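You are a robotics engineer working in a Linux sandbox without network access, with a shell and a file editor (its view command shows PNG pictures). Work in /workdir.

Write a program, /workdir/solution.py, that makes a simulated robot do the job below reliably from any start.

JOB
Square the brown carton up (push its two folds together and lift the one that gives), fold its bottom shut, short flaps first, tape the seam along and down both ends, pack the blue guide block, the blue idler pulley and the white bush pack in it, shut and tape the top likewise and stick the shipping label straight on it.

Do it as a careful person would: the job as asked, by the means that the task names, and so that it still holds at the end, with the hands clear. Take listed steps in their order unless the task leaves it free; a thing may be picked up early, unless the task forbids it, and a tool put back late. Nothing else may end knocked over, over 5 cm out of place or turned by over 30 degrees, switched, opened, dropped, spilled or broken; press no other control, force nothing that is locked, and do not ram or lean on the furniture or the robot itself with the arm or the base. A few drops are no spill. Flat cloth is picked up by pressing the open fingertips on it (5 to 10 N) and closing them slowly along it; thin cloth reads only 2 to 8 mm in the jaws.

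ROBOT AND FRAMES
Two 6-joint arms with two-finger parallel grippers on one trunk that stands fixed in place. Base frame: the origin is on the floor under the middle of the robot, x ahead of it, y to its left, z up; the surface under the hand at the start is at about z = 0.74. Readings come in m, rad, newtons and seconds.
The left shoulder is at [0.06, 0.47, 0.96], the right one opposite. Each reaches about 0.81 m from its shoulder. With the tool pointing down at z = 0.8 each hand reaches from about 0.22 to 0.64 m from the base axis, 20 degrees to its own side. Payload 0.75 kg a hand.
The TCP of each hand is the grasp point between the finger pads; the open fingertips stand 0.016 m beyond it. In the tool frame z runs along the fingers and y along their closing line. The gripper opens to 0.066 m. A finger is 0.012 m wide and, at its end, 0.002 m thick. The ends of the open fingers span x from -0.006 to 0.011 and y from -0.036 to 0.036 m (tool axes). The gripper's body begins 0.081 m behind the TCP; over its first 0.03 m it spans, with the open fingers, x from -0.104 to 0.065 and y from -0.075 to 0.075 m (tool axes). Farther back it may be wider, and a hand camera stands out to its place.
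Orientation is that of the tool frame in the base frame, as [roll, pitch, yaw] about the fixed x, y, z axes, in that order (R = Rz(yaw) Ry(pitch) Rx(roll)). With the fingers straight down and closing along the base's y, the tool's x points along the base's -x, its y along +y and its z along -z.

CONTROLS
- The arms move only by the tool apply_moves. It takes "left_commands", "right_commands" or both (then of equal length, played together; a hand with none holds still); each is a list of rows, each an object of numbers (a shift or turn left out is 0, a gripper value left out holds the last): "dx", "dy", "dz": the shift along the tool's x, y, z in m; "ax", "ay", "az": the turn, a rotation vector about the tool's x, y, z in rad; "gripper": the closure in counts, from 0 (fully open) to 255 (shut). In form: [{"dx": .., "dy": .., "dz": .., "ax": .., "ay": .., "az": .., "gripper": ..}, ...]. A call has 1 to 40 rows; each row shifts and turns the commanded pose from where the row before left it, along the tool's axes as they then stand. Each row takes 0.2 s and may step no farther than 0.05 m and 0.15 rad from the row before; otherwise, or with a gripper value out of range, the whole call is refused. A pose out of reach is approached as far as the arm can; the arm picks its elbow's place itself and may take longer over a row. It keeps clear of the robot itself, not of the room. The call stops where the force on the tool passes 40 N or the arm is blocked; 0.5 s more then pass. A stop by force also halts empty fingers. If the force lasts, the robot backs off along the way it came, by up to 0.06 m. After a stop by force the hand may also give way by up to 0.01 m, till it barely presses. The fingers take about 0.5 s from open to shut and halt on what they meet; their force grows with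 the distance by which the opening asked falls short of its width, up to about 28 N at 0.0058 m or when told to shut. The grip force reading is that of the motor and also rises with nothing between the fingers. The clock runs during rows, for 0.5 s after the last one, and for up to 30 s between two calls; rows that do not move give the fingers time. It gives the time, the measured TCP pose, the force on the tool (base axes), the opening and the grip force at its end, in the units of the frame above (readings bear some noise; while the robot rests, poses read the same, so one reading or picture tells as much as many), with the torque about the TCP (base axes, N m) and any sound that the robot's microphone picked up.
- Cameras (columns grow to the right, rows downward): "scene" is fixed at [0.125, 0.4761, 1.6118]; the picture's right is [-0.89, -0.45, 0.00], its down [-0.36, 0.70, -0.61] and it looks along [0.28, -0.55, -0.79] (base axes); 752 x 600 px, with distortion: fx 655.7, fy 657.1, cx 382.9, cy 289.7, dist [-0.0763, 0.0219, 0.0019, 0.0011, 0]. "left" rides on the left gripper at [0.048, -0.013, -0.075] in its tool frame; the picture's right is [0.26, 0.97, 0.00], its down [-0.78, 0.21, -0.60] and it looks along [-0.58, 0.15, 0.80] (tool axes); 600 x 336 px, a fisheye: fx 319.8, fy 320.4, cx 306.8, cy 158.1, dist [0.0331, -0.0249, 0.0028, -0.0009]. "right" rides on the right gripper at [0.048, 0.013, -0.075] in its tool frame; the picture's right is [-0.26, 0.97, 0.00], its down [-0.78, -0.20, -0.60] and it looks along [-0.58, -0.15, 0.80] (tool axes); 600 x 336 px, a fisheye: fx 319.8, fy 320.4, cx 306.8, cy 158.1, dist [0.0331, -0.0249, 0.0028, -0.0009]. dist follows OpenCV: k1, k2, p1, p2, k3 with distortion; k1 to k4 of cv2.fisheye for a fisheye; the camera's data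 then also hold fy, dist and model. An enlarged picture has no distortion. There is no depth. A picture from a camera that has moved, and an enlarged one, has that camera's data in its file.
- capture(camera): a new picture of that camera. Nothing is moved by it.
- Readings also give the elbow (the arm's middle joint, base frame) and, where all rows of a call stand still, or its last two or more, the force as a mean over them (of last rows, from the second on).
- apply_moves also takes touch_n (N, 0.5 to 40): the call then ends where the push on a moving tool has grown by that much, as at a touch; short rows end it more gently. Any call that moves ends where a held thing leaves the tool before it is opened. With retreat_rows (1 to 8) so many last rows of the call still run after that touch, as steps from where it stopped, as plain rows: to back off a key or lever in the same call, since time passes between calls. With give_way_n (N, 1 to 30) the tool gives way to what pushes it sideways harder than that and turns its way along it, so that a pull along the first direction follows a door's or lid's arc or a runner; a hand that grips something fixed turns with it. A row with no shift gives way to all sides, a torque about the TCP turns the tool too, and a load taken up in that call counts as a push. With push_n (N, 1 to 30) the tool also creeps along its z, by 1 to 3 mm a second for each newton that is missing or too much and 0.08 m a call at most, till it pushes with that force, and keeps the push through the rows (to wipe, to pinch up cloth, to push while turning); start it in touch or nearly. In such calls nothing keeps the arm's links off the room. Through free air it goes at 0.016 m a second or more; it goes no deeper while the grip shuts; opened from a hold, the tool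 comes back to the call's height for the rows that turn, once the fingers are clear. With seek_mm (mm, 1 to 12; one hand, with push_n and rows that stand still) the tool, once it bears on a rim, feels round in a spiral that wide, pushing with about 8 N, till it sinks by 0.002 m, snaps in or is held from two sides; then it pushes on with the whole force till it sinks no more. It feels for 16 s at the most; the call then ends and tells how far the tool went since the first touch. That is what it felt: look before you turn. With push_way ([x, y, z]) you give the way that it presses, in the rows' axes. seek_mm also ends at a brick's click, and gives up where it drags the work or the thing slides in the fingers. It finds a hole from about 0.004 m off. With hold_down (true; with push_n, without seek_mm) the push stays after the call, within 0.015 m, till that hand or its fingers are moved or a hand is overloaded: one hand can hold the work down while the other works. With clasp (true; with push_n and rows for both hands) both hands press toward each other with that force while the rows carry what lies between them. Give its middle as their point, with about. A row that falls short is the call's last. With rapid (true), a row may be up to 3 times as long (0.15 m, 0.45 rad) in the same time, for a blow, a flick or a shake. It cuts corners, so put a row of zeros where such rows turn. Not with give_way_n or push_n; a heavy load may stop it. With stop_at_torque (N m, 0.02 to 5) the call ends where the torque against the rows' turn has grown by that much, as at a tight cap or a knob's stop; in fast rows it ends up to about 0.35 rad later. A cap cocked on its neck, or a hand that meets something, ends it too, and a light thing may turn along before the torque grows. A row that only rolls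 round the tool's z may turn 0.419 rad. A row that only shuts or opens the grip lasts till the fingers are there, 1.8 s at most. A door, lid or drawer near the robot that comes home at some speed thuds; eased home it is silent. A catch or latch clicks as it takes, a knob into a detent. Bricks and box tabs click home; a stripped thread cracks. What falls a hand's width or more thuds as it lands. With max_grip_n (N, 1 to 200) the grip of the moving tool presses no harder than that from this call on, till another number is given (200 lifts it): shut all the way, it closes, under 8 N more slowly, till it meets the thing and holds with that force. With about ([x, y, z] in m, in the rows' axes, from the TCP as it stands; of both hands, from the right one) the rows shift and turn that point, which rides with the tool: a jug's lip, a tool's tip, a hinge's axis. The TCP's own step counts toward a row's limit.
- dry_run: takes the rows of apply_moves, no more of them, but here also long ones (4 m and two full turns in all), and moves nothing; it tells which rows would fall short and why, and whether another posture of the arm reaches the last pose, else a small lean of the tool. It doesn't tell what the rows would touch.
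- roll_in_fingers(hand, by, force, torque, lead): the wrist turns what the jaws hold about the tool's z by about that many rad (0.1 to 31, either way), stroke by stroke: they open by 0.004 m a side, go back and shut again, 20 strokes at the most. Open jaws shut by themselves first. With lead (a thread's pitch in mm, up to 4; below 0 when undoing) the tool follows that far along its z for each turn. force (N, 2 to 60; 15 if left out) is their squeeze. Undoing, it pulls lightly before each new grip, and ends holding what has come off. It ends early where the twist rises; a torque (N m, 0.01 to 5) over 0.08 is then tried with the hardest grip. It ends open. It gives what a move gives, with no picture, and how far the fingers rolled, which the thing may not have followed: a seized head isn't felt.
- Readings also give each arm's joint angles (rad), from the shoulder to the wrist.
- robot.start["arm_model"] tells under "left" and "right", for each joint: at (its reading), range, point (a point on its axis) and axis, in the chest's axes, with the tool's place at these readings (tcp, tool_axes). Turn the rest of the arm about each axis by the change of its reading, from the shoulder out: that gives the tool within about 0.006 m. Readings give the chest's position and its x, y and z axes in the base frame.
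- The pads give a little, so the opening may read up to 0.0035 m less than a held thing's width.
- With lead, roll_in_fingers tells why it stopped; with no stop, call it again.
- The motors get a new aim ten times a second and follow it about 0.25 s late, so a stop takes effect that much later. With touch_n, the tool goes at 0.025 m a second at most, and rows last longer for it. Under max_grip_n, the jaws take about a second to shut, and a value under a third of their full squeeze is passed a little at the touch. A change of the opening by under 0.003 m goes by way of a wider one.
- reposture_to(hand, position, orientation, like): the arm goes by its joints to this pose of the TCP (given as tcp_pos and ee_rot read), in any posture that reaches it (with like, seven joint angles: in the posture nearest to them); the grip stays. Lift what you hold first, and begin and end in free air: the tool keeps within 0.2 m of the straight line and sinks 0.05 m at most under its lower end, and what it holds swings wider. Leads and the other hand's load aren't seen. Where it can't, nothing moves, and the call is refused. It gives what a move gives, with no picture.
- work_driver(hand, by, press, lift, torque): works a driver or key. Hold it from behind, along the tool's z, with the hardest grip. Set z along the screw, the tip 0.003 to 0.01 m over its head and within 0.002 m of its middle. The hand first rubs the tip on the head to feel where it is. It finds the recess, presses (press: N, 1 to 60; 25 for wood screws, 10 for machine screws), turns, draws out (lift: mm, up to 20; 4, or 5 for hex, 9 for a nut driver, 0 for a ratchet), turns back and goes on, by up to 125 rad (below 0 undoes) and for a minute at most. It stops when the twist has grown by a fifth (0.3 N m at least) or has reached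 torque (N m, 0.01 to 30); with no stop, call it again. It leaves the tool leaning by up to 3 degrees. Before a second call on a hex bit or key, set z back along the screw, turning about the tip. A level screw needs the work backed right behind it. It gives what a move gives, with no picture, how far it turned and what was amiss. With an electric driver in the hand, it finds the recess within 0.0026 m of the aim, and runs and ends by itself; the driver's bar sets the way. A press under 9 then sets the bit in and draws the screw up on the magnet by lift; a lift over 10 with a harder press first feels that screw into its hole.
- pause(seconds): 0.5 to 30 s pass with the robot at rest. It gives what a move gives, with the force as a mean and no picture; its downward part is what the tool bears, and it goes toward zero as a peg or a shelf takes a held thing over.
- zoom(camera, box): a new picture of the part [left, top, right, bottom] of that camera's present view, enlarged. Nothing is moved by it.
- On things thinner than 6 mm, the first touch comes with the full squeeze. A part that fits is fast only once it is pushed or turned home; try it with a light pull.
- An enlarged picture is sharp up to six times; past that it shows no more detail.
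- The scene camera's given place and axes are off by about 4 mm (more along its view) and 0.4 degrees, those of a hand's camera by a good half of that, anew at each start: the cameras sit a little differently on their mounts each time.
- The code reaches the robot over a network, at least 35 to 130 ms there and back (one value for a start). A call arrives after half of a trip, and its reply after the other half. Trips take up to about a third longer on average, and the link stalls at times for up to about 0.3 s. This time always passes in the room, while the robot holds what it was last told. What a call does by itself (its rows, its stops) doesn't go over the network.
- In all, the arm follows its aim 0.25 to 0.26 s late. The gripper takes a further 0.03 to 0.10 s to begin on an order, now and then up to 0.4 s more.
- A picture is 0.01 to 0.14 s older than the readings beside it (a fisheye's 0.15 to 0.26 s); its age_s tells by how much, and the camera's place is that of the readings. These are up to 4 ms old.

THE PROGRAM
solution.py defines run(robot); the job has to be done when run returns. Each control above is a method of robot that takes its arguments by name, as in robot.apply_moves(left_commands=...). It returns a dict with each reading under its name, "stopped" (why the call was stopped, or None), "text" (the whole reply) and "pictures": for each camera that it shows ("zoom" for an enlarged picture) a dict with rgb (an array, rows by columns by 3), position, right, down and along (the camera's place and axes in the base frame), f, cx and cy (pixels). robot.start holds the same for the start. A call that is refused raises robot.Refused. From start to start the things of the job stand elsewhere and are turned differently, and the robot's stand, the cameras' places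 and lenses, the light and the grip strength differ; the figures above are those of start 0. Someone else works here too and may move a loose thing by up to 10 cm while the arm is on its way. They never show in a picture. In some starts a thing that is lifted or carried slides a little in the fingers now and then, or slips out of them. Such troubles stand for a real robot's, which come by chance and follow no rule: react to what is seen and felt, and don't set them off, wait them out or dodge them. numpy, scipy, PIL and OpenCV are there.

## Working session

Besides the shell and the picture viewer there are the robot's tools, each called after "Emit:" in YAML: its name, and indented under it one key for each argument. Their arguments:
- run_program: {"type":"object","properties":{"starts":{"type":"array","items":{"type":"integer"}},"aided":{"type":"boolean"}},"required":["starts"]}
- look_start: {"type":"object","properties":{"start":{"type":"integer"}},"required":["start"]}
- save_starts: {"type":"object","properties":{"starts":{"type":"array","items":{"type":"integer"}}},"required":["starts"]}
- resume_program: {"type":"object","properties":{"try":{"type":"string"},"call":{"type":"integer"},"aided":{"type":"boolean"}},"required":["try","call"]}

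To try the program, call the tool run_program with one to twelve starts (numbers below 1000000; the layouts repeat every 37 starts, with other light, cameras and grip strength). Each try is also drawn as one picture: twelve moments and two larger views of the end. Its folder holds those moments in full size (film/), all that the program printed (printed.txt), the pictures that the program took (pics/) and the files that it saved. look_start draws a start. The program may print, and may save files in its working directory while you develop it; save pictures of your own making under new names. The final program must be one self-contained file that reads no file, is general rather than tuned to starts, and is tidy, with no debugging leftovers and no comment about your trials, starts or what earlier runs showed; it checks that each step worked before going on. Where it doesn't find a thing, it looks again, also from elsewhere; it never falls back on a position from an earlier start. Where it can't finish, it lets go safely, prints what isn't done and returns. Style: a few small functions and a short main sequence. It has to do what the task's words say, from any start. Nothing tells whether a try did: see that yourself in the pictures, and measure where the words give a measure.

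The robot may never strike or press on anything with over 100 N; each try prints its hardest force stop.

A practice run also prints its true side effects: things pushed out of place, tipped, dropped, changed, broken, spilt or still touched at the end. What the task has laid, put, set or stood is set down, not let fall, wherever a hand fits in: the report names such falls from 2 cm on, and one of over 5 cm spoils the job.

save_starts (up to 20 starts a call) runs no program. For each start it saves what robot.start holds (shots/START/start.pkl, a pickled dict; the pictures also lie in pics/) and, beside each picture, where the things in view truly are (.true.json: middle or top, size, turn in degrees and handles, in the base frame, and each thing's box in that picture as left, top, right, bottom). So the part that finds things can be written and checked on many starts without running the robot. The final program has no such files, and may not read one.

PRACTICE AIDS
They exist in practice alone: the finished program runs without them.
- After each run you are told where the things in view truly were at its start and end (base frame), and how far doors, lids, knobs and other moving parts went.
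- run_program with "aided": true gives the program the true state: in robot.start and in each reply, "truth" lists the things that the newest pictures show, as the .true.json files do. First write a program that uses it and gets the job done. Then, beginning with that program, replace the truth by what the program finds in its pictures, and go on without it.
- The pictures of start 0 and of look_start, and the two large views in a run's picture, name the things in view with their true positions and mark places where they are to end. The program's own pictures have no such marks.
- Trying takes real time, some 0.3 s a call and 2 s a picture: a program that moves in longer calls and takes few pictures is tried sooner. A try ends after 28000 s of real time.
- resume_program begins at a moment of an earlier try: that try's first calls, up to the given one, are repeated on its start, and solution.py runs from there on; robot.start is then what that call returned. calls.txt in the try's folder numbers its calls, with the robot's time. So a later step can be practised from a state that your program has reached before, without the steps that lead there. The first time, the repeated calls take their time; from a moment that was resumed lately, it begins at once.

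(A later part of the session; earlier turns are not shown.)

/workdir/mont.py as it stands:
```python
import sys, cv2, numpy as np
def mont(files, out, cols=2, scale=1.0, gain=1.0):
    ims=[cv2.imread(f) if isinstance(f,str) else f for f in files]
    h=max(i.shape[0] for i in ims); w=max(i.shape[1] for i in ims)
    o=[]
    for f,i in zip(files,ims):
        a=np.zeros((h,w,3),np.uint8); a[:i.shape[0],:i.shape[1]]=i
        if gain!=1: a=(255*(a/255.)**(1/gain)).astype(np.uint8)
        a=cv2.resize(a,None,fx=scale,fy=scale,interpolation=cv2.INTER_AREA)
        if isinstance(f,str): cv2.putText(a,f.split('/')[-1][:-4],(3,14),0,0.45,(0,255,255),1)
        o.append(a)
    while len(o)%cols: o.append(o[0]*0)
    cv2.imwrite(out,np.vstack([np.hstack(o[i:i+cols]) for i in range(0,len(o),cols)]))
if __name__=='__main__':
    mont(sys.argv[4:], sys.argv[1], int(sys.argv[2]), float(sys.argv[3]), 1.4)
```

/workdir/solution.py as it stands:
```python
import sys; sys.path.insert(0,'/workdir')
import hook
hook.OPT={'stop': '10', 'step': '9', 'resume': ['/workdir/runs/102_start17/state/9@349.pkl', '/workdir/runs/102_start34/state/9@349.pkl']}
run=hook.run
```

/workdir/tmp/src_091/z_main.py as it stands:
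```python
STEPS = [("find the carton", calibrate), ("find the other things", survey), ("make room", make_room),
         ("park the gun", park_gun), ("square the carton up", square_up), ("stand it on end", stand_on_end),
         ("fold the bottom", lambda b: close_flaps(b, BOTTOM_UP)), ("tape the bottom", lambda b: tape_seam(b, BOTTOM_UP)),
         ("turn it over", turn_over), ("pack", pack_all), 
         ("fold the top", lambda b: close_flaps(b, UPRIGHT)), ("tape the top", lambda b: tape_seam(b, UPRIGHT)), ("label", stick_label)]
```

```bash
cd /workdir && cat src/h_tape.py src/z_main.py; cat extra.py
```

```text
# ------------------------------------------------------------------ taping

ROLLER_RADIUS, HANDLE_END = 0.013, vec(-0.18, -0.027, 0.029)
SHOWN = -0.135, 0.045, 95
TAPE_LEG = np.linspace(0.005, 0.045, 12)


def rolling(hold, place, top, along, up, slant, forwards=0, down=0):
    """The gun with its roller by the seam, slanted up from the seam's direction and pressed on."""
    axes = place.axes @ turn(X, slant) @ np.column_stack([-Y, Z, -X])
    return gun_pose(hold, place.at(0, along, top + up), axes, place.axes @ (0, forwards, -down))


def tape_ways(hold, place, top):
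    """For the right end, the top and the left end: the gun's way there, its way along, and which way it presses."""
    edge, lift = HALF_LENGTH + CARD, ROLLER_RADIUS
    end = edge + lift
    faces = (([(-end - 0.03, 0.02, 148), (-end - 0.02, -0.042, 148), (-end, -0.042, 148, 8)],
              [(-end, 0.008, 150, 8), (-end, 0.03, 145, 4)], Y),
             ([(-0.1, 0.03, 115), (-0.1, lift, 98, 0, 11)], [(-0.04, lift, 88, 0, 11)], -Z),
             ([], [(edge, lift, 80, 0, 11)], -Z),
             ([(end + 0.004, lift, 60), (end + 0.002, -0.01, 38), (end - 0.006, -0.014, 33, -8)],
              [(end - 0.006, -0.068, 33, -8), (end + 0.02, -0.065, 35), (end + 0.07, -0.05, 60), (end + 0.1, 0, 80)], -Y))
    return [([rolling(hold, place, top, *stage) for stage in there], [rolling(hold, place, top, *stage) for stage in along],
             place.axes @ way) for there, along, way in faces]


def pressing_top(arm, place, top, x, y, swing, gap, force):
    """Waypoints that bring the fingertips down on the shut carton."""
    down = Pose(place.at(x, y, top + 0.006), arm.radial(place.at(), 48 + min(swing, 0) / 3, swing), gap, -force * Z, speed=SLOW)
    return within_reach(arm, [down.slack(0.09 * Z), down.slack(0.05 * Z), down.but(0.02 * Z), down])


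def seen_hold(bench, place, top):
    """How the gun lies in the right hand, from where the left camera sees its roller over the seam; or None."""
    def taped(across, low, high):
        patch = cuboid(across, [SHOWN[0]], top + SHOWN[1] + np.arange(low, high, 0.002))
        return view.sample("tape", place.to_world(shifts[:, None] + patch)).mean(axis=1)

    view = bench.look(bench.left)
    shifts = cuboid(np.arange(-0.05, 0.05, 0.001), [0], np.arange(-0.03, 0.03, 0.002))
    band, flank = np.arange(-0.022, 0.023, 0.002), np.arange(0.025, 0.032, 0.002)
    merit = taped(band, -0.01, 0.02) - taped([*flank, *-flank], -0.01, 0.02) - taped(band, -0.022, -0.013)
    if merit.max() < 0.4:
        return None
    across, _, up = shifts[merit.argmax()] - (bench.right.pose.tip - bench.right.aim.tip) @ place.axes
    droop = rotation(-Y * across / (ROLLER - HANDLE_END)[0])
    return Pose(HANDLE_END + droop @ (GUN_HOLD.tip - HANDLE_END) + up * X, droop @ GUN_HOLD.axes)


def roll_tape(bench, faces, aside):
    """Roll the gun over the faces unless it snags or is lost; the left hand steps aside for it half way."""
    left, right = bench.arms

    def follows(way):
        return bench.move({right: way}) and has_gun(right) and (right.aim.tip - right.pose.tip) @ faces[0][2] < 0.03

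    for there, along, push in faces:
        if there:
            right.trim = ZERO
            if not follows(there):
                return
        else:
            bench.move({left: aside})
        bench.bear(right, push)
        if not follows(along):
            return


def run_tape(bench, place, top):
    left, right = bench.arms
    beside, shown = rolling(GUN_HOLD, place, top, -0.19, 0.07, 90), rolling(GUN_HOLD, place, top, *SHOWN)
    astride = pressing_top(left, place, top, 0, 0.07, 15, OPEN, 11)
    aside = pressing_top(left, place, top, 0.065, 0.02, -25, SHUT, 13)
    take_gun(bench)
    bench.travel({left: astride + aside}, TABLE + top + 0.11)
    bench.move({left: astride})
    bench.travel({right: sum((there + along for there, along, _ in tape_ways(GUN_HOLD, place, top)), [beside, shown])}, TABLE)
    bench.move({right: [shown]})
    hold = has_gun(right) and seen_hold(bench, place, top)
    if hold:
        roll_tape(bench, tape_ways(hold, place, top), [astride[1], astride[1].but(gap=SHUT), *aside[1:]])
    above = rolling(GUN_HOLD, place, top, np.clip(place.to_local(right.aim.tip)[1], -0.18, 0.18), 0.07, 90)
    bench.move({right: [above]})
    bench.move({left: [left.aim.slack(0.05 * Z), aside[0].but(place.axes @ (0.1, 0.04, 0), speed=FAST)]})
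    bench.fold_up(left)
    bench.move({right: [beside.but(speed=0.12)]})


def view_of_end(bench, arm, place, height):
    """A view of the carton's end wall on the arm's side, at this height."""
    target = place.at(0, arm.side * HALF_LENGTH, height)
    for out, up, across, roll in itertools.product((0.14, 0.1), (0.15, 0.2, 0.26), (0, -0.06, -0.12, 0.06), (0, 40, -40, 90, -90)):
        pose = eye_pose(arm, target + place.axes @ (across, arm.side * out, up), target, roll)
        if pose.tip[2] > bench.headroom - 0.01 and arm.reaches(pose):
            bench.travel({arm: [pose]}, HIGH)
            view = bench.look(arm)
            bench.fold_up(arm)
            return view
    raise Failed("the end of the carton cannot be looked at")


def shows_tape(view, place, alongs, heights):
    """Whether the middle of a face is warmer in colour, or more glossy, than the card to both sides of it."""
    def excess(tone):
        values = view.sample(tone, place.to_world(cuboid((-0.012, 0.012, -0.05, 0.05), alongs, heights))).reshape(2, 2, -1)
        return values[0].max(axis=0) - values[1].max(axis=0)

    return np.mean((excess("warm") > 0.08) | (excess("light") > 0.15)) > 0.7


def is_taped(bench, arm, place, top):
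    """Whether tape runs along the arm's half of the seam and down that end."""
    view, end = view_of_end(bench, arm, place, top - 0.03), arm.side * (HALF_LENGTH + CARD)
    return shows_tape(view, place, np.linspace(end / 3, end, 16), [top]) and shows_tape(view, place, [end], top - TAPE_LEG)


def tape_seam(bench, top):
    place = placed(bench, STATION, top, LONG_IN)
    for _ in range(6):
        run_tape(bench, place, top)
        put_gun(bench, GUN_PARK)
        place = placed(bench, STATION, top, FLAPS_DOWN)
        if all(is_taped(bench, arm, place, top) for arm in bench.arms):
            return
    raise Failed("the tape does not stick")
# ------------------------------------------------------------------ the job

def return_gun(bench):
    carton = bench.places[FLAT.name].to_world(bench.carton.corners)
    put_gun(bench, bench.gun_home.clear_of(carton, GUN.corners, 0.02, (0, -0.025)))


def let_go(bench):
    """Put down whatever the hands hold and take them clear of the table."""
    for needed, action in ((holds(bench), lambda: set_aside(bench)), (has_gun(bench.right), lambda: lay_gun(bench, GUN_PARK)),
                           (True, lambda: bench.fold_up(*bench.arms))):
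        for arm in bench.arms:
            arm.aim_here()
        if needed:
            with contextlib.suppress(Failed, bench.robot.Refused):
                action()


STEPS = [("find the carton", calibrate),
         ("find the other things", survey),
         ("make room", make_room),
         ("square the carton up", square_up),
         ("stand it on end", stand_on_end),
         ("fold the bottom shut", lambda bench: close_flaps(bench, BOTTOM_UP)),
         ("tape the bottom", lambda bench: tape_seam(bench, BOTTOM_UP)),
         ("turn the carton over", turn_over),
         ("pack the goods", pack_goods),
         ("fold the top shut", lambda bench: close_flaps(bench, UPRIGHT)),
         ("tape the top", lambda bench: tape_seam(bench, UPRIGHT)),
         ("stick the label on", stick_label),
         ("put the tape gun back", return_gun)]


def run(robot):
    bench = Bench(robot)
    for done, (_, step) in enumerate(STEPS):
        try:
            step(bench)
        except (Failed, robot.Refused) as trouble:
            print(f"Stopped: {trouble}. Not done: {', '.join(name for name, _ in STEPS[done:])}.")
            break
    let_go(bench)
from hook import *
def ends(b,top=BOTTOM_UP):
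    p=b.places['carton']
    for a in b.arms:
        t=p.at(0,a.side*.12,top-.04)
        for d,h,x,r in itertools.product((.14,.1),(.12,.16,.2),(0,-.06,-.12,.06),(0,40,-40,90,-90)):
            pose=eye_pose(a,t+p.axes@(x,a.side*d,h),t,r)
            if a.reaches(pose) and pose.tip[2]>TABLE+top+.02: break
        log('eye',d,h,x,r); b.travel({a:[pose]},HIGH); b.look(a); b.stand_clear([a],WHOLE_TABLE)

def drops(b):
    import hook,sol
    a=b.right; _f=sol.fetch_gun
    def f(b,s,p):
        g=S.T['red tape gun']; say('  FETCH',S.n,s.roll,mm(p[:2]),round(p.yaw),'true',g['yaw'],g['tilt']); _f(b,s,p)
    sol.fetch_gun=f; top=UPRIGHT if b.carton.size[2]<.18 else BOTTOM_UP
    for share in eval(hook.OPT.get('shares','1,.6,.8,.4')):
        take_gun(b); p=b.places['carton']
        goal=rolling(GUN_HOLD,p,top,-.19,.07,90); q=a.posture_for(sum((t+l for t,l,_ in tape_ways(GUN_HOLD,p,top)),[goal]))
        b.travel({a:[a.forward(a.aim_joints+share*(q-a.aim_joints)).but(gap=SHUT,push=4*Z)]},TABLE)
        b.move({a:[a.aim.but(gap=.034)]*4}); b.move({a:[a.aim.but(gap=OPEN)]*4}); say('DROPPED',share)
        take_gun(b); lay_gun(b,GUN_PARK)
```

```bash
cd /workdir && ls; ls runs | tail -30
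```

```text
__pycache__
build.py
dev.py
extra.py
fake.py
hook.py
kin.py
lg.sh
mock.py
mont.py
offline.py
pics
q.py
runs
shots
sol.py
solution.py
sq.sh
src
start0
sub.py
tl.sh
tmp
truth.py
v.sh
095_start6
096_start12
096_start15
096_start16
096_start22
096_start25
096_start29
096_start30
096_start34
097_start25
098_start16
099_start16
100_start17
100_start18
101_start17
101_start18
101_start19
101_start20
101_start21
101_start23
102_start17
102_start18
102_start19
102_start20
102_start21
102_start23
102_start25
102_start34
103_start34
104_start17
```

```bash
cd /workdir && cat lg.sh; ls runs/102_start20; grep -n "close_by\|FETCH\|fetch" runs/102_start20/log.txt | head -60
```

```text
#!/bin/bash
# lg.sh run [from-call] [lines]
f=$(ls -d /workdir/runs/$1* | head -1)/log.txt
awk -v n=${2:-0} '/^\[/{k=substr($1,2)+0} k>=n' $f | grep -v ' pic \|stand_clear' | sed '/^Traceback/,$d' | sed -E 's/s [a-z_<>]+ \|/ |/; s/ \|\| / /' | cut -c1-260 | head -${3:-60}
calls.txt
film
film.png
log.txt
my
pics
printed.txt
sol.txt
solution.py
state
115:[109] 191s look_closely<close_by | r 437,-469,981 e -0,-2,-0 f -4,1,0 o66 || C 402,-221,747 y14 up-0 p-0 w2
116:[111] pic right look_closely<close_by
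118:[112] 194s look_closely<close_by | r 438,-466,982 e 0,-0,1 f -0,-0,1 o66 || C 402,-221,747 y14 up-0 p-0 w2
119:[114] pic right look_closely<close_by
127:[121] 216s look_closely<close_by | r 430,-564,979 e -0,-0,-2 f -4,3,-1 o66 || C 402,-221,747 y14 up-0 p-0 w2
128:[123] pic right look_closely<close_by
230:[212] 481s look_closely<close_by | r 430,-569,977 e -1,-3,-4 f -3,2,-0 o66 || C 382,-163,876 y39 up-90 p0 w90 fb51 ft1 rb95
231:[214] pic right look_closely<close_by
266:[243] 573s look_closely<close_by | r 434,-566,989 e 3,-2,8 f -3,2,-2 o66 ROLLER 94,-213,-1 sl-147 hand178 F -1,4,-2 t90 || C 382,-165,876 y39 up-90 p-0 w90 bb90 fb90 ft2 rb95
267:[245] pic right look_closely<close_by
272:[249] 583s look_closely<close_by | r 560,-431,983 e -1,2,-3 f -4,-0,0 o66 ROLLER 94,-213,-1 sl-147 hand-171 F -3,2,0 t90 || C 382,-165,876 y39 up-90 p-0 w90 bb90 fb90 ft2 lb94 rb95
273:[251] pic right look_closely<close_by
278:[252] 586s look_closely<close_by | r 562,-431,986 e 2,-2,1 f -2,0,-0 o66 ROLLER 94,-213,-1 sl-147 hand-171 F -2,2,-0 t90 || C 382,-165,876 y39 up-90 p0 w90 bb90 fb90 ft2 rb95
279:[254] pic right look_closely<close_by
286:[258] 597s look_closely<close_by | r 561,-428,982 e -1,2,-3 f -4,0,0 o66 ROLLER 94,-213,-1 sl-147 hand-171 F -3,2,0 t90 || C 382,-165,876 y39 up-90 p0 w90 bb90 fb90 ft2 rb95
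287:[260] pic right look_closely<close_by
292:[261] 606s fetch_gun<take_gun | r 604,-412,956 e 3,1,-2 f -7,-1,-2 o66 ROLLER 94,-213,-1 sl-147 hand64 F -6,4,-2 t90 || C 382,-165,876 y39 up-90 p0 w90 bb90 fb90 ft2 rb95
293:[262] 608s fetch_gun<take_gun | r 600,-413,874 e -1,1,-4 f 0,0,2 o66 ROLLER 94,-213,-1 sl-147 hand64 F 0,-0,2 t90 || C 382,-165,876 y39 up-90 p0 w90 bb90 fb90 ft2 rb95
294:[263] 609s settle<fetch_gun | r 602,-413,877 e 1,1,-1 f -3,-1,0 o66 ROLLER 94,-213,-1 sl-147 hand64 F -3,1,0 t90 || C 382,-165,876 y39 up-90 p0 w90 bb90 fb90 ft2 rb95
295:[264] 613s fetch_gun<take_gun | r 599,-413,855 e -3,1,-13 f 2,1,-7 o54 ROLLER 91,-208,37 sl-147 hand64 F 2,-1,-7 t89 || C 382,-165,876 y39 up-90 p0 w90 bb90 fb90 ft2 rb95
296:[265] 616s fetch_gun<take_gun | r 448,-508,873 e -2,1,-7 f 1,-1,-4 o54 <gun 40,1,29 133,2,46 t49> || C 382,-165,876 y39 up-90 p0 w90 bb90 fb90 ft2 rb95
297:[266] 618s fetch_gun<take_gun | r 448,-508,816 e -2,1,-3 f -1,-0,-3 o54 <gun 39,2,28 133,2,46 t49> || C 382,-165,876 y39 up-90 p0 w90 bb90 fb90 ft2 rb95
298:[267] 621s fetch_gun<take_gun | r 448,-550,941 e -2,-1,-3 f 2,-1,-2 o66 || C 382,-165,876 y39 up-90 p-0 w90 bb90 fb90 ft2 rb95
299:[268] 624s look_closely<close_by | r 353,-481,980 e 0,1,-1 f 2,-0,0 o66 || C 382,-165,876 y39 up-90 p-0 w90 bb90 fb90 ft2 lb94 rb95
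300:[270] pic right look_closely<close_by
302:[271] 630s fetch_gun<take_gun | r 269,-538,893 e 0,1,1 f -1,-1,2 o66 || C 382,-165,876 y39 up-90 p-0 w90 bb90 fb90 ft2 lb94 rb95
303:[272] 631s fetch_gun<take_gun | r 272,-537,813 e 3,2,1 f 0,-0,1 o66 || C 382,-165,876 y39 up-90 p-0 w90 bb90 fb90 ft2 lb94 rb95
304:[273] 632s settle<fetch_gun | r 269,-538,812 e -0,1,-0 f 0,-1,1 o66 || C 382,-165,876 y39 up-90 p-0 w90 bb90 fb90 ft2 lb94 rb95
305:[274] 637s fetch_gun<take_gun | r 268,-539,832 e -1,-0,-0 f 1,0,-6 o22 || C 382,-165,876 y39 up-90 p-0 w90 bb90 fb90 ft2 lb94 rb95
306:[275] 641s fetch_gun<take_gun | r 500,-532,1058 e 1,-1,-5 f -4,1,-6 o22 ROLLER -216,-214,-94 sl119 hand100 F -3,3,-6 t113 || C 382,-165,876 y39 up-90 p0 w90 bb90 fb90 rb95
307:[276] 648s fetch_gun<take_gun | r 315,-605,763 e 11,-3,11 f -6,4,31 o22 || C 382,-165,876 y39 up-90 p0 w90 fb90 ft2 rb95
308:  ! call 277 fetch_gun<take_gun  {'heard': 'thud, thud, thud'}
309:[277] 650s fetch_gun<take_gun | r 286,-608,891 e 2,1,3 f 1,-0,-2 o66 || C 382,-165,876 y39 up-90 p0 w90 fb90 ft2 rb95
310:[278] 656s look_closely<close_by | r 354,-482,983 e 2,0,2 f -3,1,-0 o66 || C 382,-165,876 y39 up-90 p-0 w90 bb90 fb90 ft2 lb94 rb95
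311:[280] pic right look_closely<close_by
```

```bash
cd /workdir && cat hook.py build.py
```

```text
import sys,os,pickle,time,traceback,shutil
import sol
from sol import *
np.set_printoptions(precision=3,suppress=True,linewidth=220)
OPT={}
class S: th=2; C=None; stale=''; n=0; T={}; fresh=set(); clock=0; log=None; b=None
def log(*a): print(*a,file=S.log,flush=True)
def say(*a): print(*a); log(*a)
def mm(v): return ','.join('%.0f'%(1000*x) for x in v)
def who():
    f=sys._getframe(2); o=[]
    while f and len(o)<2:
        if f.f_code.co_name not in ('call','mv','send','play','move','travel','perform','look','run','<lambda>','call_','play_','move_','<module>','_run_code','_run_module_as_main','_run_module_code','run_path'): o.append(f.f_code.co_name)
        f=f.f_back
    return '<'.join(o)
def tplaces(T):
    o={}
    for th,k,dy,off in ((BLOCK,'blue guide block',90,0),(PULLEY,'blue idler pulley',0,0),(PACK,'white bush pack',0,0),(LABEL,'shipping label',90,0),(FLAT,'brown carton',90,(0,-.085)),(GUN,'red tape gun',0,0)):
        if k not in T: continue
        t=T[k]; p=Place(*t['centre'][:2],t['yaw']+dy)
        if off: p=Place(*p.at(*off)[:2],p.yaw)
        if th is GUN: p=Place(*Place(*t['handles'][0][:2],p.yaw).at(.124,.027)[:2],p.yaw)
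        o[th.name]=p
    return o
def cpose(T,fresh=None):
    """true middle of the walls, axes (bottom->top, toward left wall, front->back) and wall angle"""
    fresh=fresh or S.fresh or set(T); th=S.th
    for n,f in (('left wall',0),('right wall',0),('back wall',180)):
        if n in fresh: th=S.th=abs(f-T[n]['now'])
    u=vec(0,-cos(th),sin(th)); n=vec(0,sin(th),cos(th))*.00175; A=[];B=[]
    for w,c,h in (('front',-.085*u-.00175*Z,.0505),('back',.085*u+.00175*Z,.0505),('left',.12*Y+n,.047),('right',-.12*Y-n,.047)):
        for k,key,p in (('brown carton' if w=='front' else w+' wall','centre',c),(w+' top flap','pivot',c+h*X),(w+' bottom flap','pivot',c-h*X)):
            if k in fresh: A.append(p); B.append(T[k][key])
    A=np.array(A);B=np.array(B)
    if len(A)>2 and np.linalg.svd(A-A.mean(0))[1][1]>.01:
        R=Rotation.align_vectors(B-B.mean(0),A-A.mean(0))[0].as_matrix(); S.C=(B.mean(0)-R@A.mean(0),R); S.stale=''
    else: S.stale='?'
    return S.C
def truth():
    T=S.T; o=''
    if T and cpose(T):
        c,R=S.C; o+=f"C{S.stale} {mm(c)} y{wrap(bearing(R[:,1])-90):.0f} up{np.degrees(np.arctan2(R[2,0],R[2,2])):.0f} p{np.degrees(np.arcsin(R[2,1])):.0f} w{S.th:.0f}"
    for n in sorted(S.fresh):
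        if abs(T[n].get('now',0))>=1 and 'wall' not in n: o+=' %s%d'%(''.join(w[0] for w in n.split()[:2]),T[n]['now'])
    return o
_call,_play,_locate=Rig.call,Rig.play,sol.locate
def call_(s,control,**k):
    if control=='reposture_to': log('    FLIP',k['hand'],who())
    r=_call(s,control,**k); S.n+=1; S.clock=r.get('clock',S.clock)
    if 'truth' in r:
        S.fresh={t['name'].replace('brown carton ','') for t in r['truth']}
        for t in r['truth']: S.T[t['name'].replace('brown carton ','')]=t
    known=('left_','right_','chest','clock','truth','pictures','text','stopped','left joints allow','right joints allow','taken','stops so')
    ex={a:b for a,b in r.items() if not a.startswith(known) and 'times;' not in a}
    if ex or r['stopped']: (log if list(ex)==['heard'] and not r['stopped'] else say)('  ! call',S.n,who(),r['stopped'] or '',ex)
    if control=='apply_moves' and 'scene' in r.get('pictures',{}): cv2.imwrite(f'my/m{S.n:03d}.jpg',r['pictures']['scene']['rgb'][:,:,::-1])
    if control=='capture':
        c=k['camera']; p=r['pictures'][c]; cv2.imwrite(f'my/{S.n:03d}_{c}.png',p['rgb'][:,:,::-1])
        pickle.dump({'cam':{k:v for k,v in p.items() if k!='rgb'},'T':S.T,'fresh':S.fresh,'b':s,'who':who()},open(f'my/{S.n:03d}_{c}.pkl','wb')); log(f'[{S.n}] pic {c}',who())
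    return r
def play_(s,orders):
    ok=_play(s,orders); o=f'[{S.n}] {S.clock:.0f}s {who()}'
    for a in s.arms:
        if a in orders or a.aim.push.any(): o+=f' | {a.name[0]} {mm(a.pose.tip)} e {mm(a.pose.tip-a.aim.tip)} f {mm(a.force/1000)} o{a.gap*1000:.0f}'
    g=S.T.get('red tape gun')
    if 'red tape gun' in S.fresh and 60<g['tilt']<120 and cpose(S.T):
        c,R=S.C; P=Place(c[0],c[1],wrap(bearing(R[:,1])-90,180)); h=P.to_local(vec(*g['handles'][0])); d=P.to_local(vec(*g['centre']))-h
        sl=np.degrees(np.arctan2(-d[2],-d[1]))+10.2; r=h+turn(X,sl)@vec(0,-.234,-.034); r[0]=h[0]+2.4*d[0]
        n=P.axes.T@s.right.pose.axes@GUN_GRIP.axes.T@X
        o+=f" ROLLER {mm(r-Z*(c[2]-TABLE+.0525))} sl{sl:.0f} hand{np.degrees(np.arctan2(-n[2],-n[1])):.0f} F {mm(P.axes.T@s.right.force/1000)} t{g['tilt']}"
    else:
      for a in s.arms:
        for k in ('red tape gun','blue guide block','blue idler pulley','white bush pack','shipping label'):
            if k in S.fresh and a.gap<.06 and norm(a.pose.tip-S.T[k]['centre'])<.1: o+=f" <{k.split()[-1]} "+' '.join(mm((x-a.pose.tip)@a.pose.axes) for x in [S.T[k]['centre']]+S.T[k].get('handles',[]))+f" t{S.T[k]['tilt']}>"
    log(o,'||',truth()); return ok
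def locate_(view,thing,place,reach,swing):
    p,m=_locate(view,thing,place,reach,swing); t=tplaces(S.T).get(thing.name)
    if 'carton' in thing.name and S.T and cpose(S.T):
        c,R=S.C; t=Place(c[0],c[1],bearing(R[:,1])-90)
        if thing.corners[:,0].max()>.13: t=Place(*t.at(0,-.085*(1-cos(S.th)))[:2],t.yaw)
    if 'fit_errors' not in who(): m>.28 and log(f'    see {thing.name}{thing.corners[:,2].max()*1000:.0f}/{thing.roll} {mm(p[:2])} y{p.yaw:.1f} m{m:.2f}',f'ERR {mm(vec(*p[:2])-t[:2])} y{wrap(p.yaw-t.yaw,180):.1f}' if t else '')
    return p,m
_fit=sol.fit_errors
def fit_(b,views,place):
    r=_fit(b,views,place); p=b.places['carton']; S.fit=' '.join(str(int(100*edge_rays(v,p,.005)[0].mean())) for v in views); log('    FIT',len(views),r,S.fit,[mm(a.joint_error) for a in b.arms],[mm(a.camera_error) for a in b.arms],mm(b.scene_error)); return r
sol.fit_errors=fit_
Rig.__getstate__=lambda s:{k:v for k,v in s.__dict__.items() if k!='robot'}
_move=Rig.move
def move_(s,plan):
    if not any(w in who() for w in OPT.get('fine','-').split(',')): return _move(s,plan)
    for i in range(max(map(len,plan.values()))):
        ok=_move(s,{a:[p[min(i,len(p)-1)]] for a,p in plan.items()})
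        if 'snap' in OPT:
            for c in OPT['snap'].split(','): peek(s,s.places['carton'].at(.03,.02,.11) if c=='zbox' else getattr(s,c[1:]).pose.to_world(.03*Z)) if c[0]=='z' else s.call('capture',camera=c)
        if not ok: break
    return ok
def peek(b,point,half=70):
    if not hasattr(S,'v'): S.v=b.look()
    r,c=S.v.project(point); r,c=int(np.clip(r,half,599-half)),int(np.clip(c,half,751-half))
    p=b.call('zoom',camera='scene',box=[c-half,r-half,c+half,r+half])['pictures']['zoom']
    cv2.imwrite(f'my/{S.n:03d}_zoom.png',cv2.resize(p['rgb'][:,:,::-1],(400,400),interpolation=cv2.INTER_AREA))
def run(robot):
    Rig.move=move_
    Rig.call,Rig.play,sol.locate=call_,play_,locate_
    os.makedirs('my',exist_ok=True); os.makedirs('state',exist_ok=True); S.log=open('log.txt','w'); shutil.copy('/workdir/sol.py','sol.txt')
    steps=getattr(sol,'STEPS',[]); first=0
    if 'resume' in OPT:
        c=[pickle.load(open(f,'rb')) for f in OPT['resume']]
        b,S.n,S.T=min(c,key=lambda x:sum(norm(a.read_tcp-robot.start[a.name+'_tcp_pos']) for a in x[0].arms)); b.robot=robot; first=int(OPT.get('as',OPT['step'])); b.__dict__.setdefault('load',None); b.__dict__.setdefault('carton',standing_box(BOTTOM_UP,*LONG_IN) if first>4 else FLAT); upgrade(b)
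    else:
        b=Bench(robot)
        for t in robot.start.get('truth',[]): S.T[t['name'].replace('brown carton ','')]=t
    S.b=b
    def keep(i):
        if i!=first: b.wait(.5)
        pickle.dump((b,S.n,S.T),open(f'state/{i}@{S.n}.pkl','wb'))
    try:
        for i in range(first,int(OPT.get('stop',len(steps)))+1):
            keep(i)
            if i==int(OPT.get('stop',len(steps))): break
            log('=====',i,steps[i][0]); steps[i][1](b)
        if 'x' in OPT:
            import extra; getattr(extra,OPT['x'])(b)
        say(f'DONE {S.clock:.0f}s call {S.n}',truth())
    except Failed as e: say(f'FAILED step {i} call {S.n} {S.clock:.0f}s:',e,truth()); log(traceback.format_exc())
    except Exception: say(traceback.format_exc()[-900:])
def upgrade(b):
    for a in b.arms:
        if not hasattr(a,'sent'): a.sent=Pose(a.sent_tcp,a.sent_axes); a.arrivals=0
        if len(a.camera_error)==3: a.camera_error=np.r_[a.camera_error@np.array([[.26*a.side,.97,0],[-.78,.21*a.side,-.6],[-.58,.15*a.side,.8]]).T,0,0,0]
    return b
def view(f):
    d=pickle.load(open(f[:-3]+'pkl','rb')); b=upgrade(d['b']); n=f.split('_')[-1][:-4]
    v=View(dict(d['cam'],rgb=cv2.imread(f[:-3]+'png')[:,:,::-1]),b.tints[n],getattr(b,n,None)).correct(b.scene_error); v.d=d; return v
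_ot=Arm.legs_to
def ot_(a,poses,over):
    try: return _ot(a,poses,over)
    except Failed:
        for p in poses: log('   ',mm(p.tip),'STAND' if p.meets_stand() else '',*['%.2f %s'%(a.margin(q),q.round(1)) for q in a.postures(p)])
        raise
Arm.legs_to=ot_
"""build.py final | lib | [run_dir step] [stop=step] [x=func]: writes sol.py and solution.py (x: function of extra.py run at the end)"""
import sys,glob
src='\n\n'.join(open(f).read() for f in sorted(glob.glob('/workdir/src/*.py')))
open('/workdir/sol.py','w').write(src)
a=[x for x in sys.argv[1:] if '=' not in x]; o=dict(x.split('=') for x in sys.argv[1:] if '=' in x)
if a==['lib']: sys.exit()
if a!=['final']:
    if a:
        o['step']=a[-1]; o['resume']=[]
        for d in a[:-1]:
            for f in sorted(glob.glob(f'/workdir/runs/{d}/state/{a[-1]}@*.pkl') or glob.glob(f'/workdir/runs/{d}_*/state/{a[-1]}@*.pkl')):
                o['resume'].append(f); print('try',f.split('/')[-3],'call',int(f.split('@')[1][:-4]))
    src=f"import sys; sys.path.insert(0,'/workdir')\nimport hook\nhook.OPT={o!r}\nrun=hook.run\n"
open('/workdir/solution.py','w').write(src)
```

```bash
cd /workdir && python3 mont.py tmp/a.png 2 1.3 runs/102_start20/my/111_right.png runs/102_start20/my/260_right.png runs/102_start20/my/270_right.png runs/102_start20/my/251_*.png
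```

```text
(no output)
```

View /workdir/tmp/a.png

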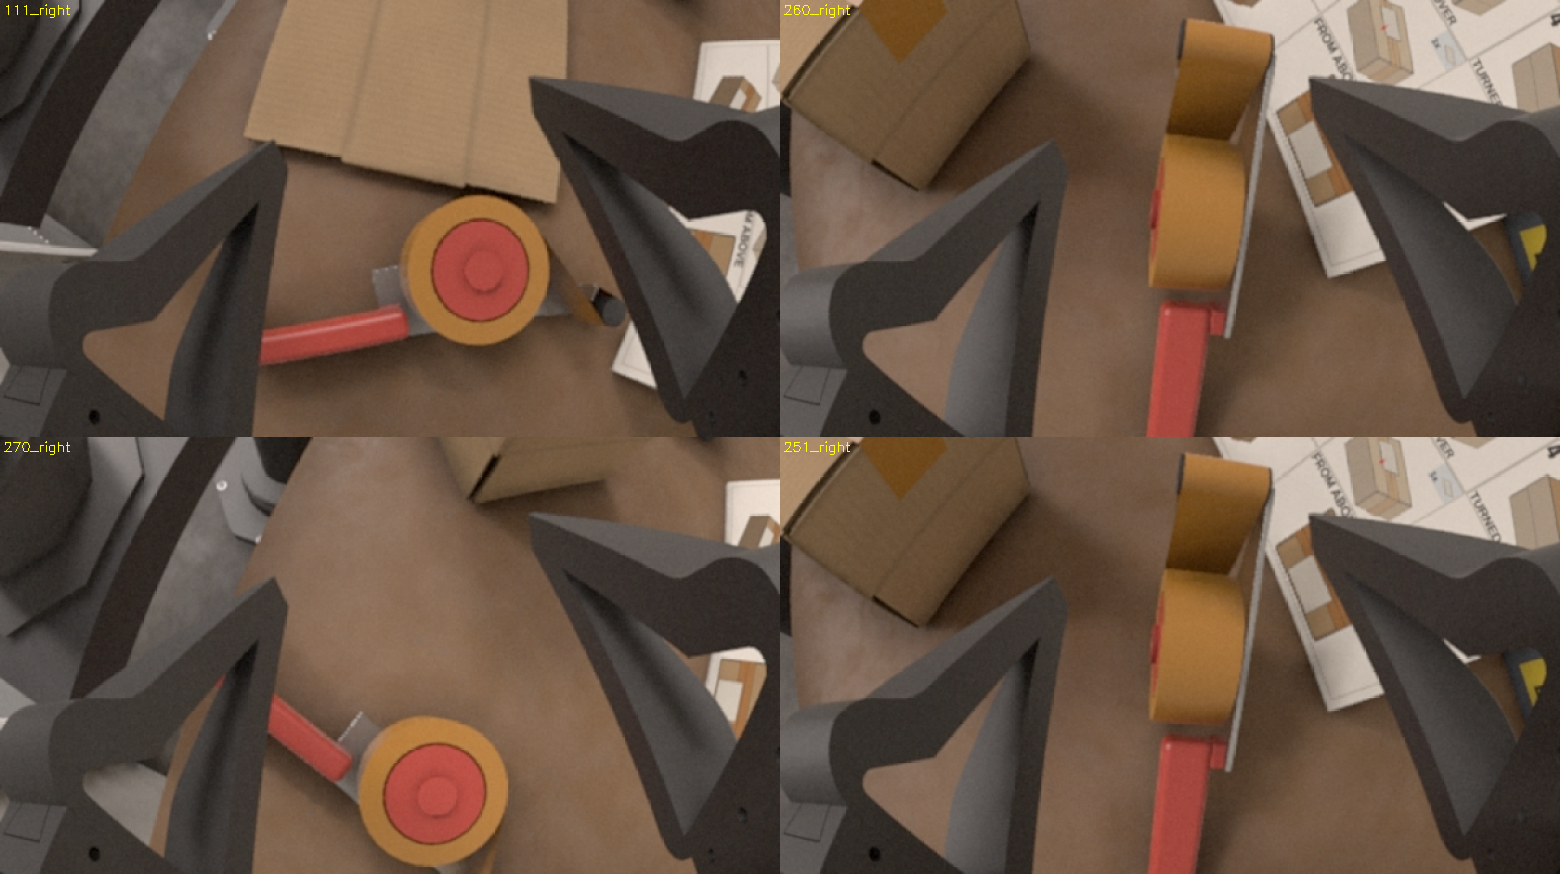

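```bash
cd /workdir && cat src/d_goods.py; grep -h "FETCH" runs/*/log.txt | head -40; grep -il "leaflet" runs/*/printed.txt | head
```

```text
# ------------------------------------------------------------------ the goods

FEEDER = cuboid((-0.057, 0.087), (-0.06, 0.06), (0, LABEL_HEIGHT + 0.003))
WORK_ZONE = cuboid((0.1, 0.53), (-0.7, 0.17), (TABLE - 0.1, TABLE + 0.1))
GRIP_HEIGHT = 0.008


def survey(bench):
    """Find the things of the job and the edges of the table."""
    for thing in (LABEL, *GOODS):
        bench.places[thing.name] = Place(0.42, 0.15, 0)
        bench.find([thing], 0.4, 90)
    bench.places[GUN.name] = Place(0.45, -0.55, 0)
    _, bench.gun_home = bench.find([GUN], 0.4, 180)
    bench.stand_clear(WHOLE_TABLE)
    grid = level_grid(vec(0.5, 0.2, TABLE), 80, 0.005)
    bare = cv2.medianBlur(bench.look().sample("table", grid), 5) > 0.5
    bench.table_front = grid[0, bare.sum(axis=0) > 20, 0].min()
    bench.table_left = grid[bare.sum(axis=1) > 20, 0, 1].max()


def hand_points(gap):
    """Points on the outside of the hand, from between its fingertips."""
    fingers = [(x * (0.006 + 0.36 * up), side * (gap / 2 + thickness), -up) for up in np.arange(0, 0.08, 0.007)
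               for thickness in (0.1 * up, 0.003 + 0.43 * up) for x in (-1, 0, 1) for side in (-1, 1)]
    return np.vstack([fingers, HAND_BODY])


def obstacles(bench, thing):
    """The solids that the hand has to keep off when it handles this thing."""
    others = [LABEL._replace(solids=[FEEDER]), bench.carton, *GOODS]
    return [bench.places[other.name].to_world(other.corners) for other in others if other.name != thing.name]


def grips(thing):
    """Ways to hold the thing across its width, in its own frame, each with how far it is from plain and central."""
    length, width, _ = thing.size
    play = 0.6 * (length - width)
    for yaw, offset, lean in itertools.product(range(0, 360, 180 if play > 0.005 else 20), {0, play, -play}, (0, 25, -25)):
        grip = Pose(vec(offset, 0, GRIP_HEIGHT), pointing(yaw, 90 + lean), min(OPEN, width + 0.016))
        yield grip, abs(offset) / 20 + abs(lean) / 20000


def gripping(place, grip, cant=0):
    """Where the hand is when it holds a thing at the place by this grip; a canted hand reaches farther."""
    return Pose(place.to_world(grip.tip + 0.012 * abs(sin(cant)) * Z), place.axes @ turn(X, cant) @ grip.axes, grip.gap)


def best_grasp(bench, thing, place):
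    """The reachable pose with most room for the hand, and the grip that it gives."""
    arm, solids, options = bench.left, obstacles(bench, thing), []
    for (grip, oddness), cant in itertools.product(grips(thing), (0, 12, -12, 24, -24)):
        pose = gripping(place, grip, cant)
        joints = arm.posture_for([pose.backed(0.06), pose, pose.but(0.04 * Z + 0.005 * unit(pose.tip - arm.shoulder))])
        if joints is not None:
            room, strain = clearance(pose.to_world(hand_points(pose.gap)), solids), abs(joints[5]) + 4 * abs(cant)
            options.append((min(room, 0.004) + min(room, 0.02) / 50 - oddness - strain / 20000, pose, grip))
    if not options:
        raise Failed(f"the {thing.name} is out of reach")
    return max(options, key=lambda option: option[0])[1:]


def within_reach(arm, poses, *then, most=64):
    """The poses, leant away from the shoulder as far as the arm's reach demands."""
    across = turn(Z, bearing(poses[0].tip - arm.shoulder)) @ Y
    options = ([pose.but(axes=turn(across, -lean) @ pose.axes) for pose in poses] for lean in range(0, most + 1, 4))
    return next((leant for leant in options if arm.reaches(*leant, *then)), poses)


def overhead(arm, pose, height):
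    return within_reach(arm, [pose.slack(height * Z, speed=FAST)], pose)[0]


def find_good(bench, thing):
    return bench.find(SHAPES[thing.name], 0.4, 90)


def hover_and_look(bench, thing):
    """Find the thing and look at it once more from above; give its shape and place."""
    arm = bench.left
    for _ in range(4):
        shape, place = find_good(bench, thing)
        grasp, _ = best_grasp(bench, shape, place)
        hover = grasp.but(0.05 * grasp.axes[:, 0] + (bench.headroom - TABLE) * Z, gap=OPEN)
        bench.travel({arm: [*within_reach(arm, [hover], grasp), grasp]}, bench.headroom)
        sighting = identify(bench.look(arm), SHAPES[thing.name], place, 0.03, 90)
        if sighting:
            return sighting
    return find_good(bench, thing)


def holds(bench):
    return bench.load is not None and abs(bench.left.gap - bench.load[0].size[1] + 0.002) < 0.007


def pick(bench, thing):
    """Lift the thing with the left hand, and note its shape and the grip as the load."""
    arm = bench.left
    for _ in range(6):
        shape, place = hover_and_look(bench, thing)
        grasp, grip = best_grasp(bench, shape, place)
        bench.perform({arm: [overhead(arm, grasp.backed(0.05), 0.08), grasp.backed(0.035 + shape.roll / 3000)]}, bench.headroom)
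        if bench.settle(arm):
            bench.move({arm: [grasp.but(speed=SLOW)]})
        if arm.pose.tip[2] < grasp.tip[2] + 0.009:
            shut, out = grasp.but(gap=SHUT), 0.033 * Z + 0.025 * unit(place.at() - bench.places[LABEL.name].at())
            bench.move({arm: [*[shut] * 4, shut.but(out * Z, speed=SLOW), *within_reach(arm, [shut.but(out), shut.but(out + 0.09 * Z)])]})
            bench.load = shape, grip.but(gap=SHUT)
            if holds(bench):
                return
            bench.load = None
            if arm.gap > 0.01:
                bench.move({arm: [shut.but(out * Z), shut.but(0.005 * Z, speed=SLOW), grasp.but(0.005 * Z, gap=OPEN)]})
        bench.move({arm: [overhead(arm, grasp.but(gap=OPEN), 0.12)]})
    raise Failed(f"the {thing.name} cannot be picked up")


def free_spot(bench, shape, grip):
    """A place beside the work zone with room for the thing, and the hand's pose there: canted, to lay a tipped thing flat."""
    def merit(place, pose):
        corners = place.to_world(np.vstack([shape.corners, shape.corners + (0, -0.05 * (pose.axes.T @ place.axes)[2, 1], 0)]))
        margin = min(corners[:, 0].min() - bench.table_front, bench.table_left - corners[:, 1].max(),
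                     clearance(corners, [WORK_ZONE]) + 0.01)
        if margin < 0.012 or not bench.left.reaches(pose.backed(0.04), pose, pose.but(0.12 * Z)):
            return -1
        room = clearance(np.vstack([corners, pose.to_world(hand)]), solids)
        return min(room, 0.03) + min(margin, 0.03) / 3 - place.y / 100

    solids, hand = obstacles(bench, shape), hand_points(OPEN)
    places = [Place(*spot) for spot in cuboid(np.arange(0.3, 0.57, 0.02), np.arange(0.2, 0.5, 0.02), (0, 90, 180, 270))]
    options = [(place, gripping(place, grip, cant)) for place in places for cant in ((44, -44) if shape.roll else [0])]
    return max(options, key=lambda option: merit(*option))


def set_aside(bench):
    """Put the load of the left hand down where there is room."""
    arm, (place, down) = bench.left, free_spot(bench, *bench.load)
    down, away = down.but(0.002 * Z), down.backed(0.04, gap=OPEN, speed=SLOW)
    bench.travel({arm: [down.but(0.12 * Z), down]}, bench.headroom)
    if holds(bench):
        bench.move({arm: [down.but(0.04 * Z), down.but(push=-2 * Z, speed=SLOW)]})
        bench.move({arm: [arm.aim.slack(gap=OPEN)] * 2 + [away, overhead(arm, away, 0.09)]})
    bench.places[bench.load[0].name], bench.load = place, None


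def in_the_way(bench, thing):
    return clearance(bench.places[thing.name].to_world(thing.corners), [WORK_ZONE]) < -0.01


def clear_goods(bench):
    """Move the goods away from where the carton is worked on."""
    for _ in range(9):
        pending = [thing for thing in GOODS if in_the_way(bench, thing)]
        if not pending:
            return
        pick(bench, max(pending, key=lambda thing: bench.places[thing.name].y))
        set_aside(bench)
        for thing in GOODS:
            find_good(bench, thing)
    raise Failed("the goods cannot be moved out of the way")
  FETCH 214 0 711,-360 130 true 130.0 0
  FETCH 230 0 716,-339 119 true 119.0 0
    g=S.T['red tape gun']; say('  FETCH',S.n,s.roll,mm(p[:2]),round(p.yaw),'true',g['yaw'],g['tilt']); _f(b,s,p)
runs/020_start14/printed.txt
```

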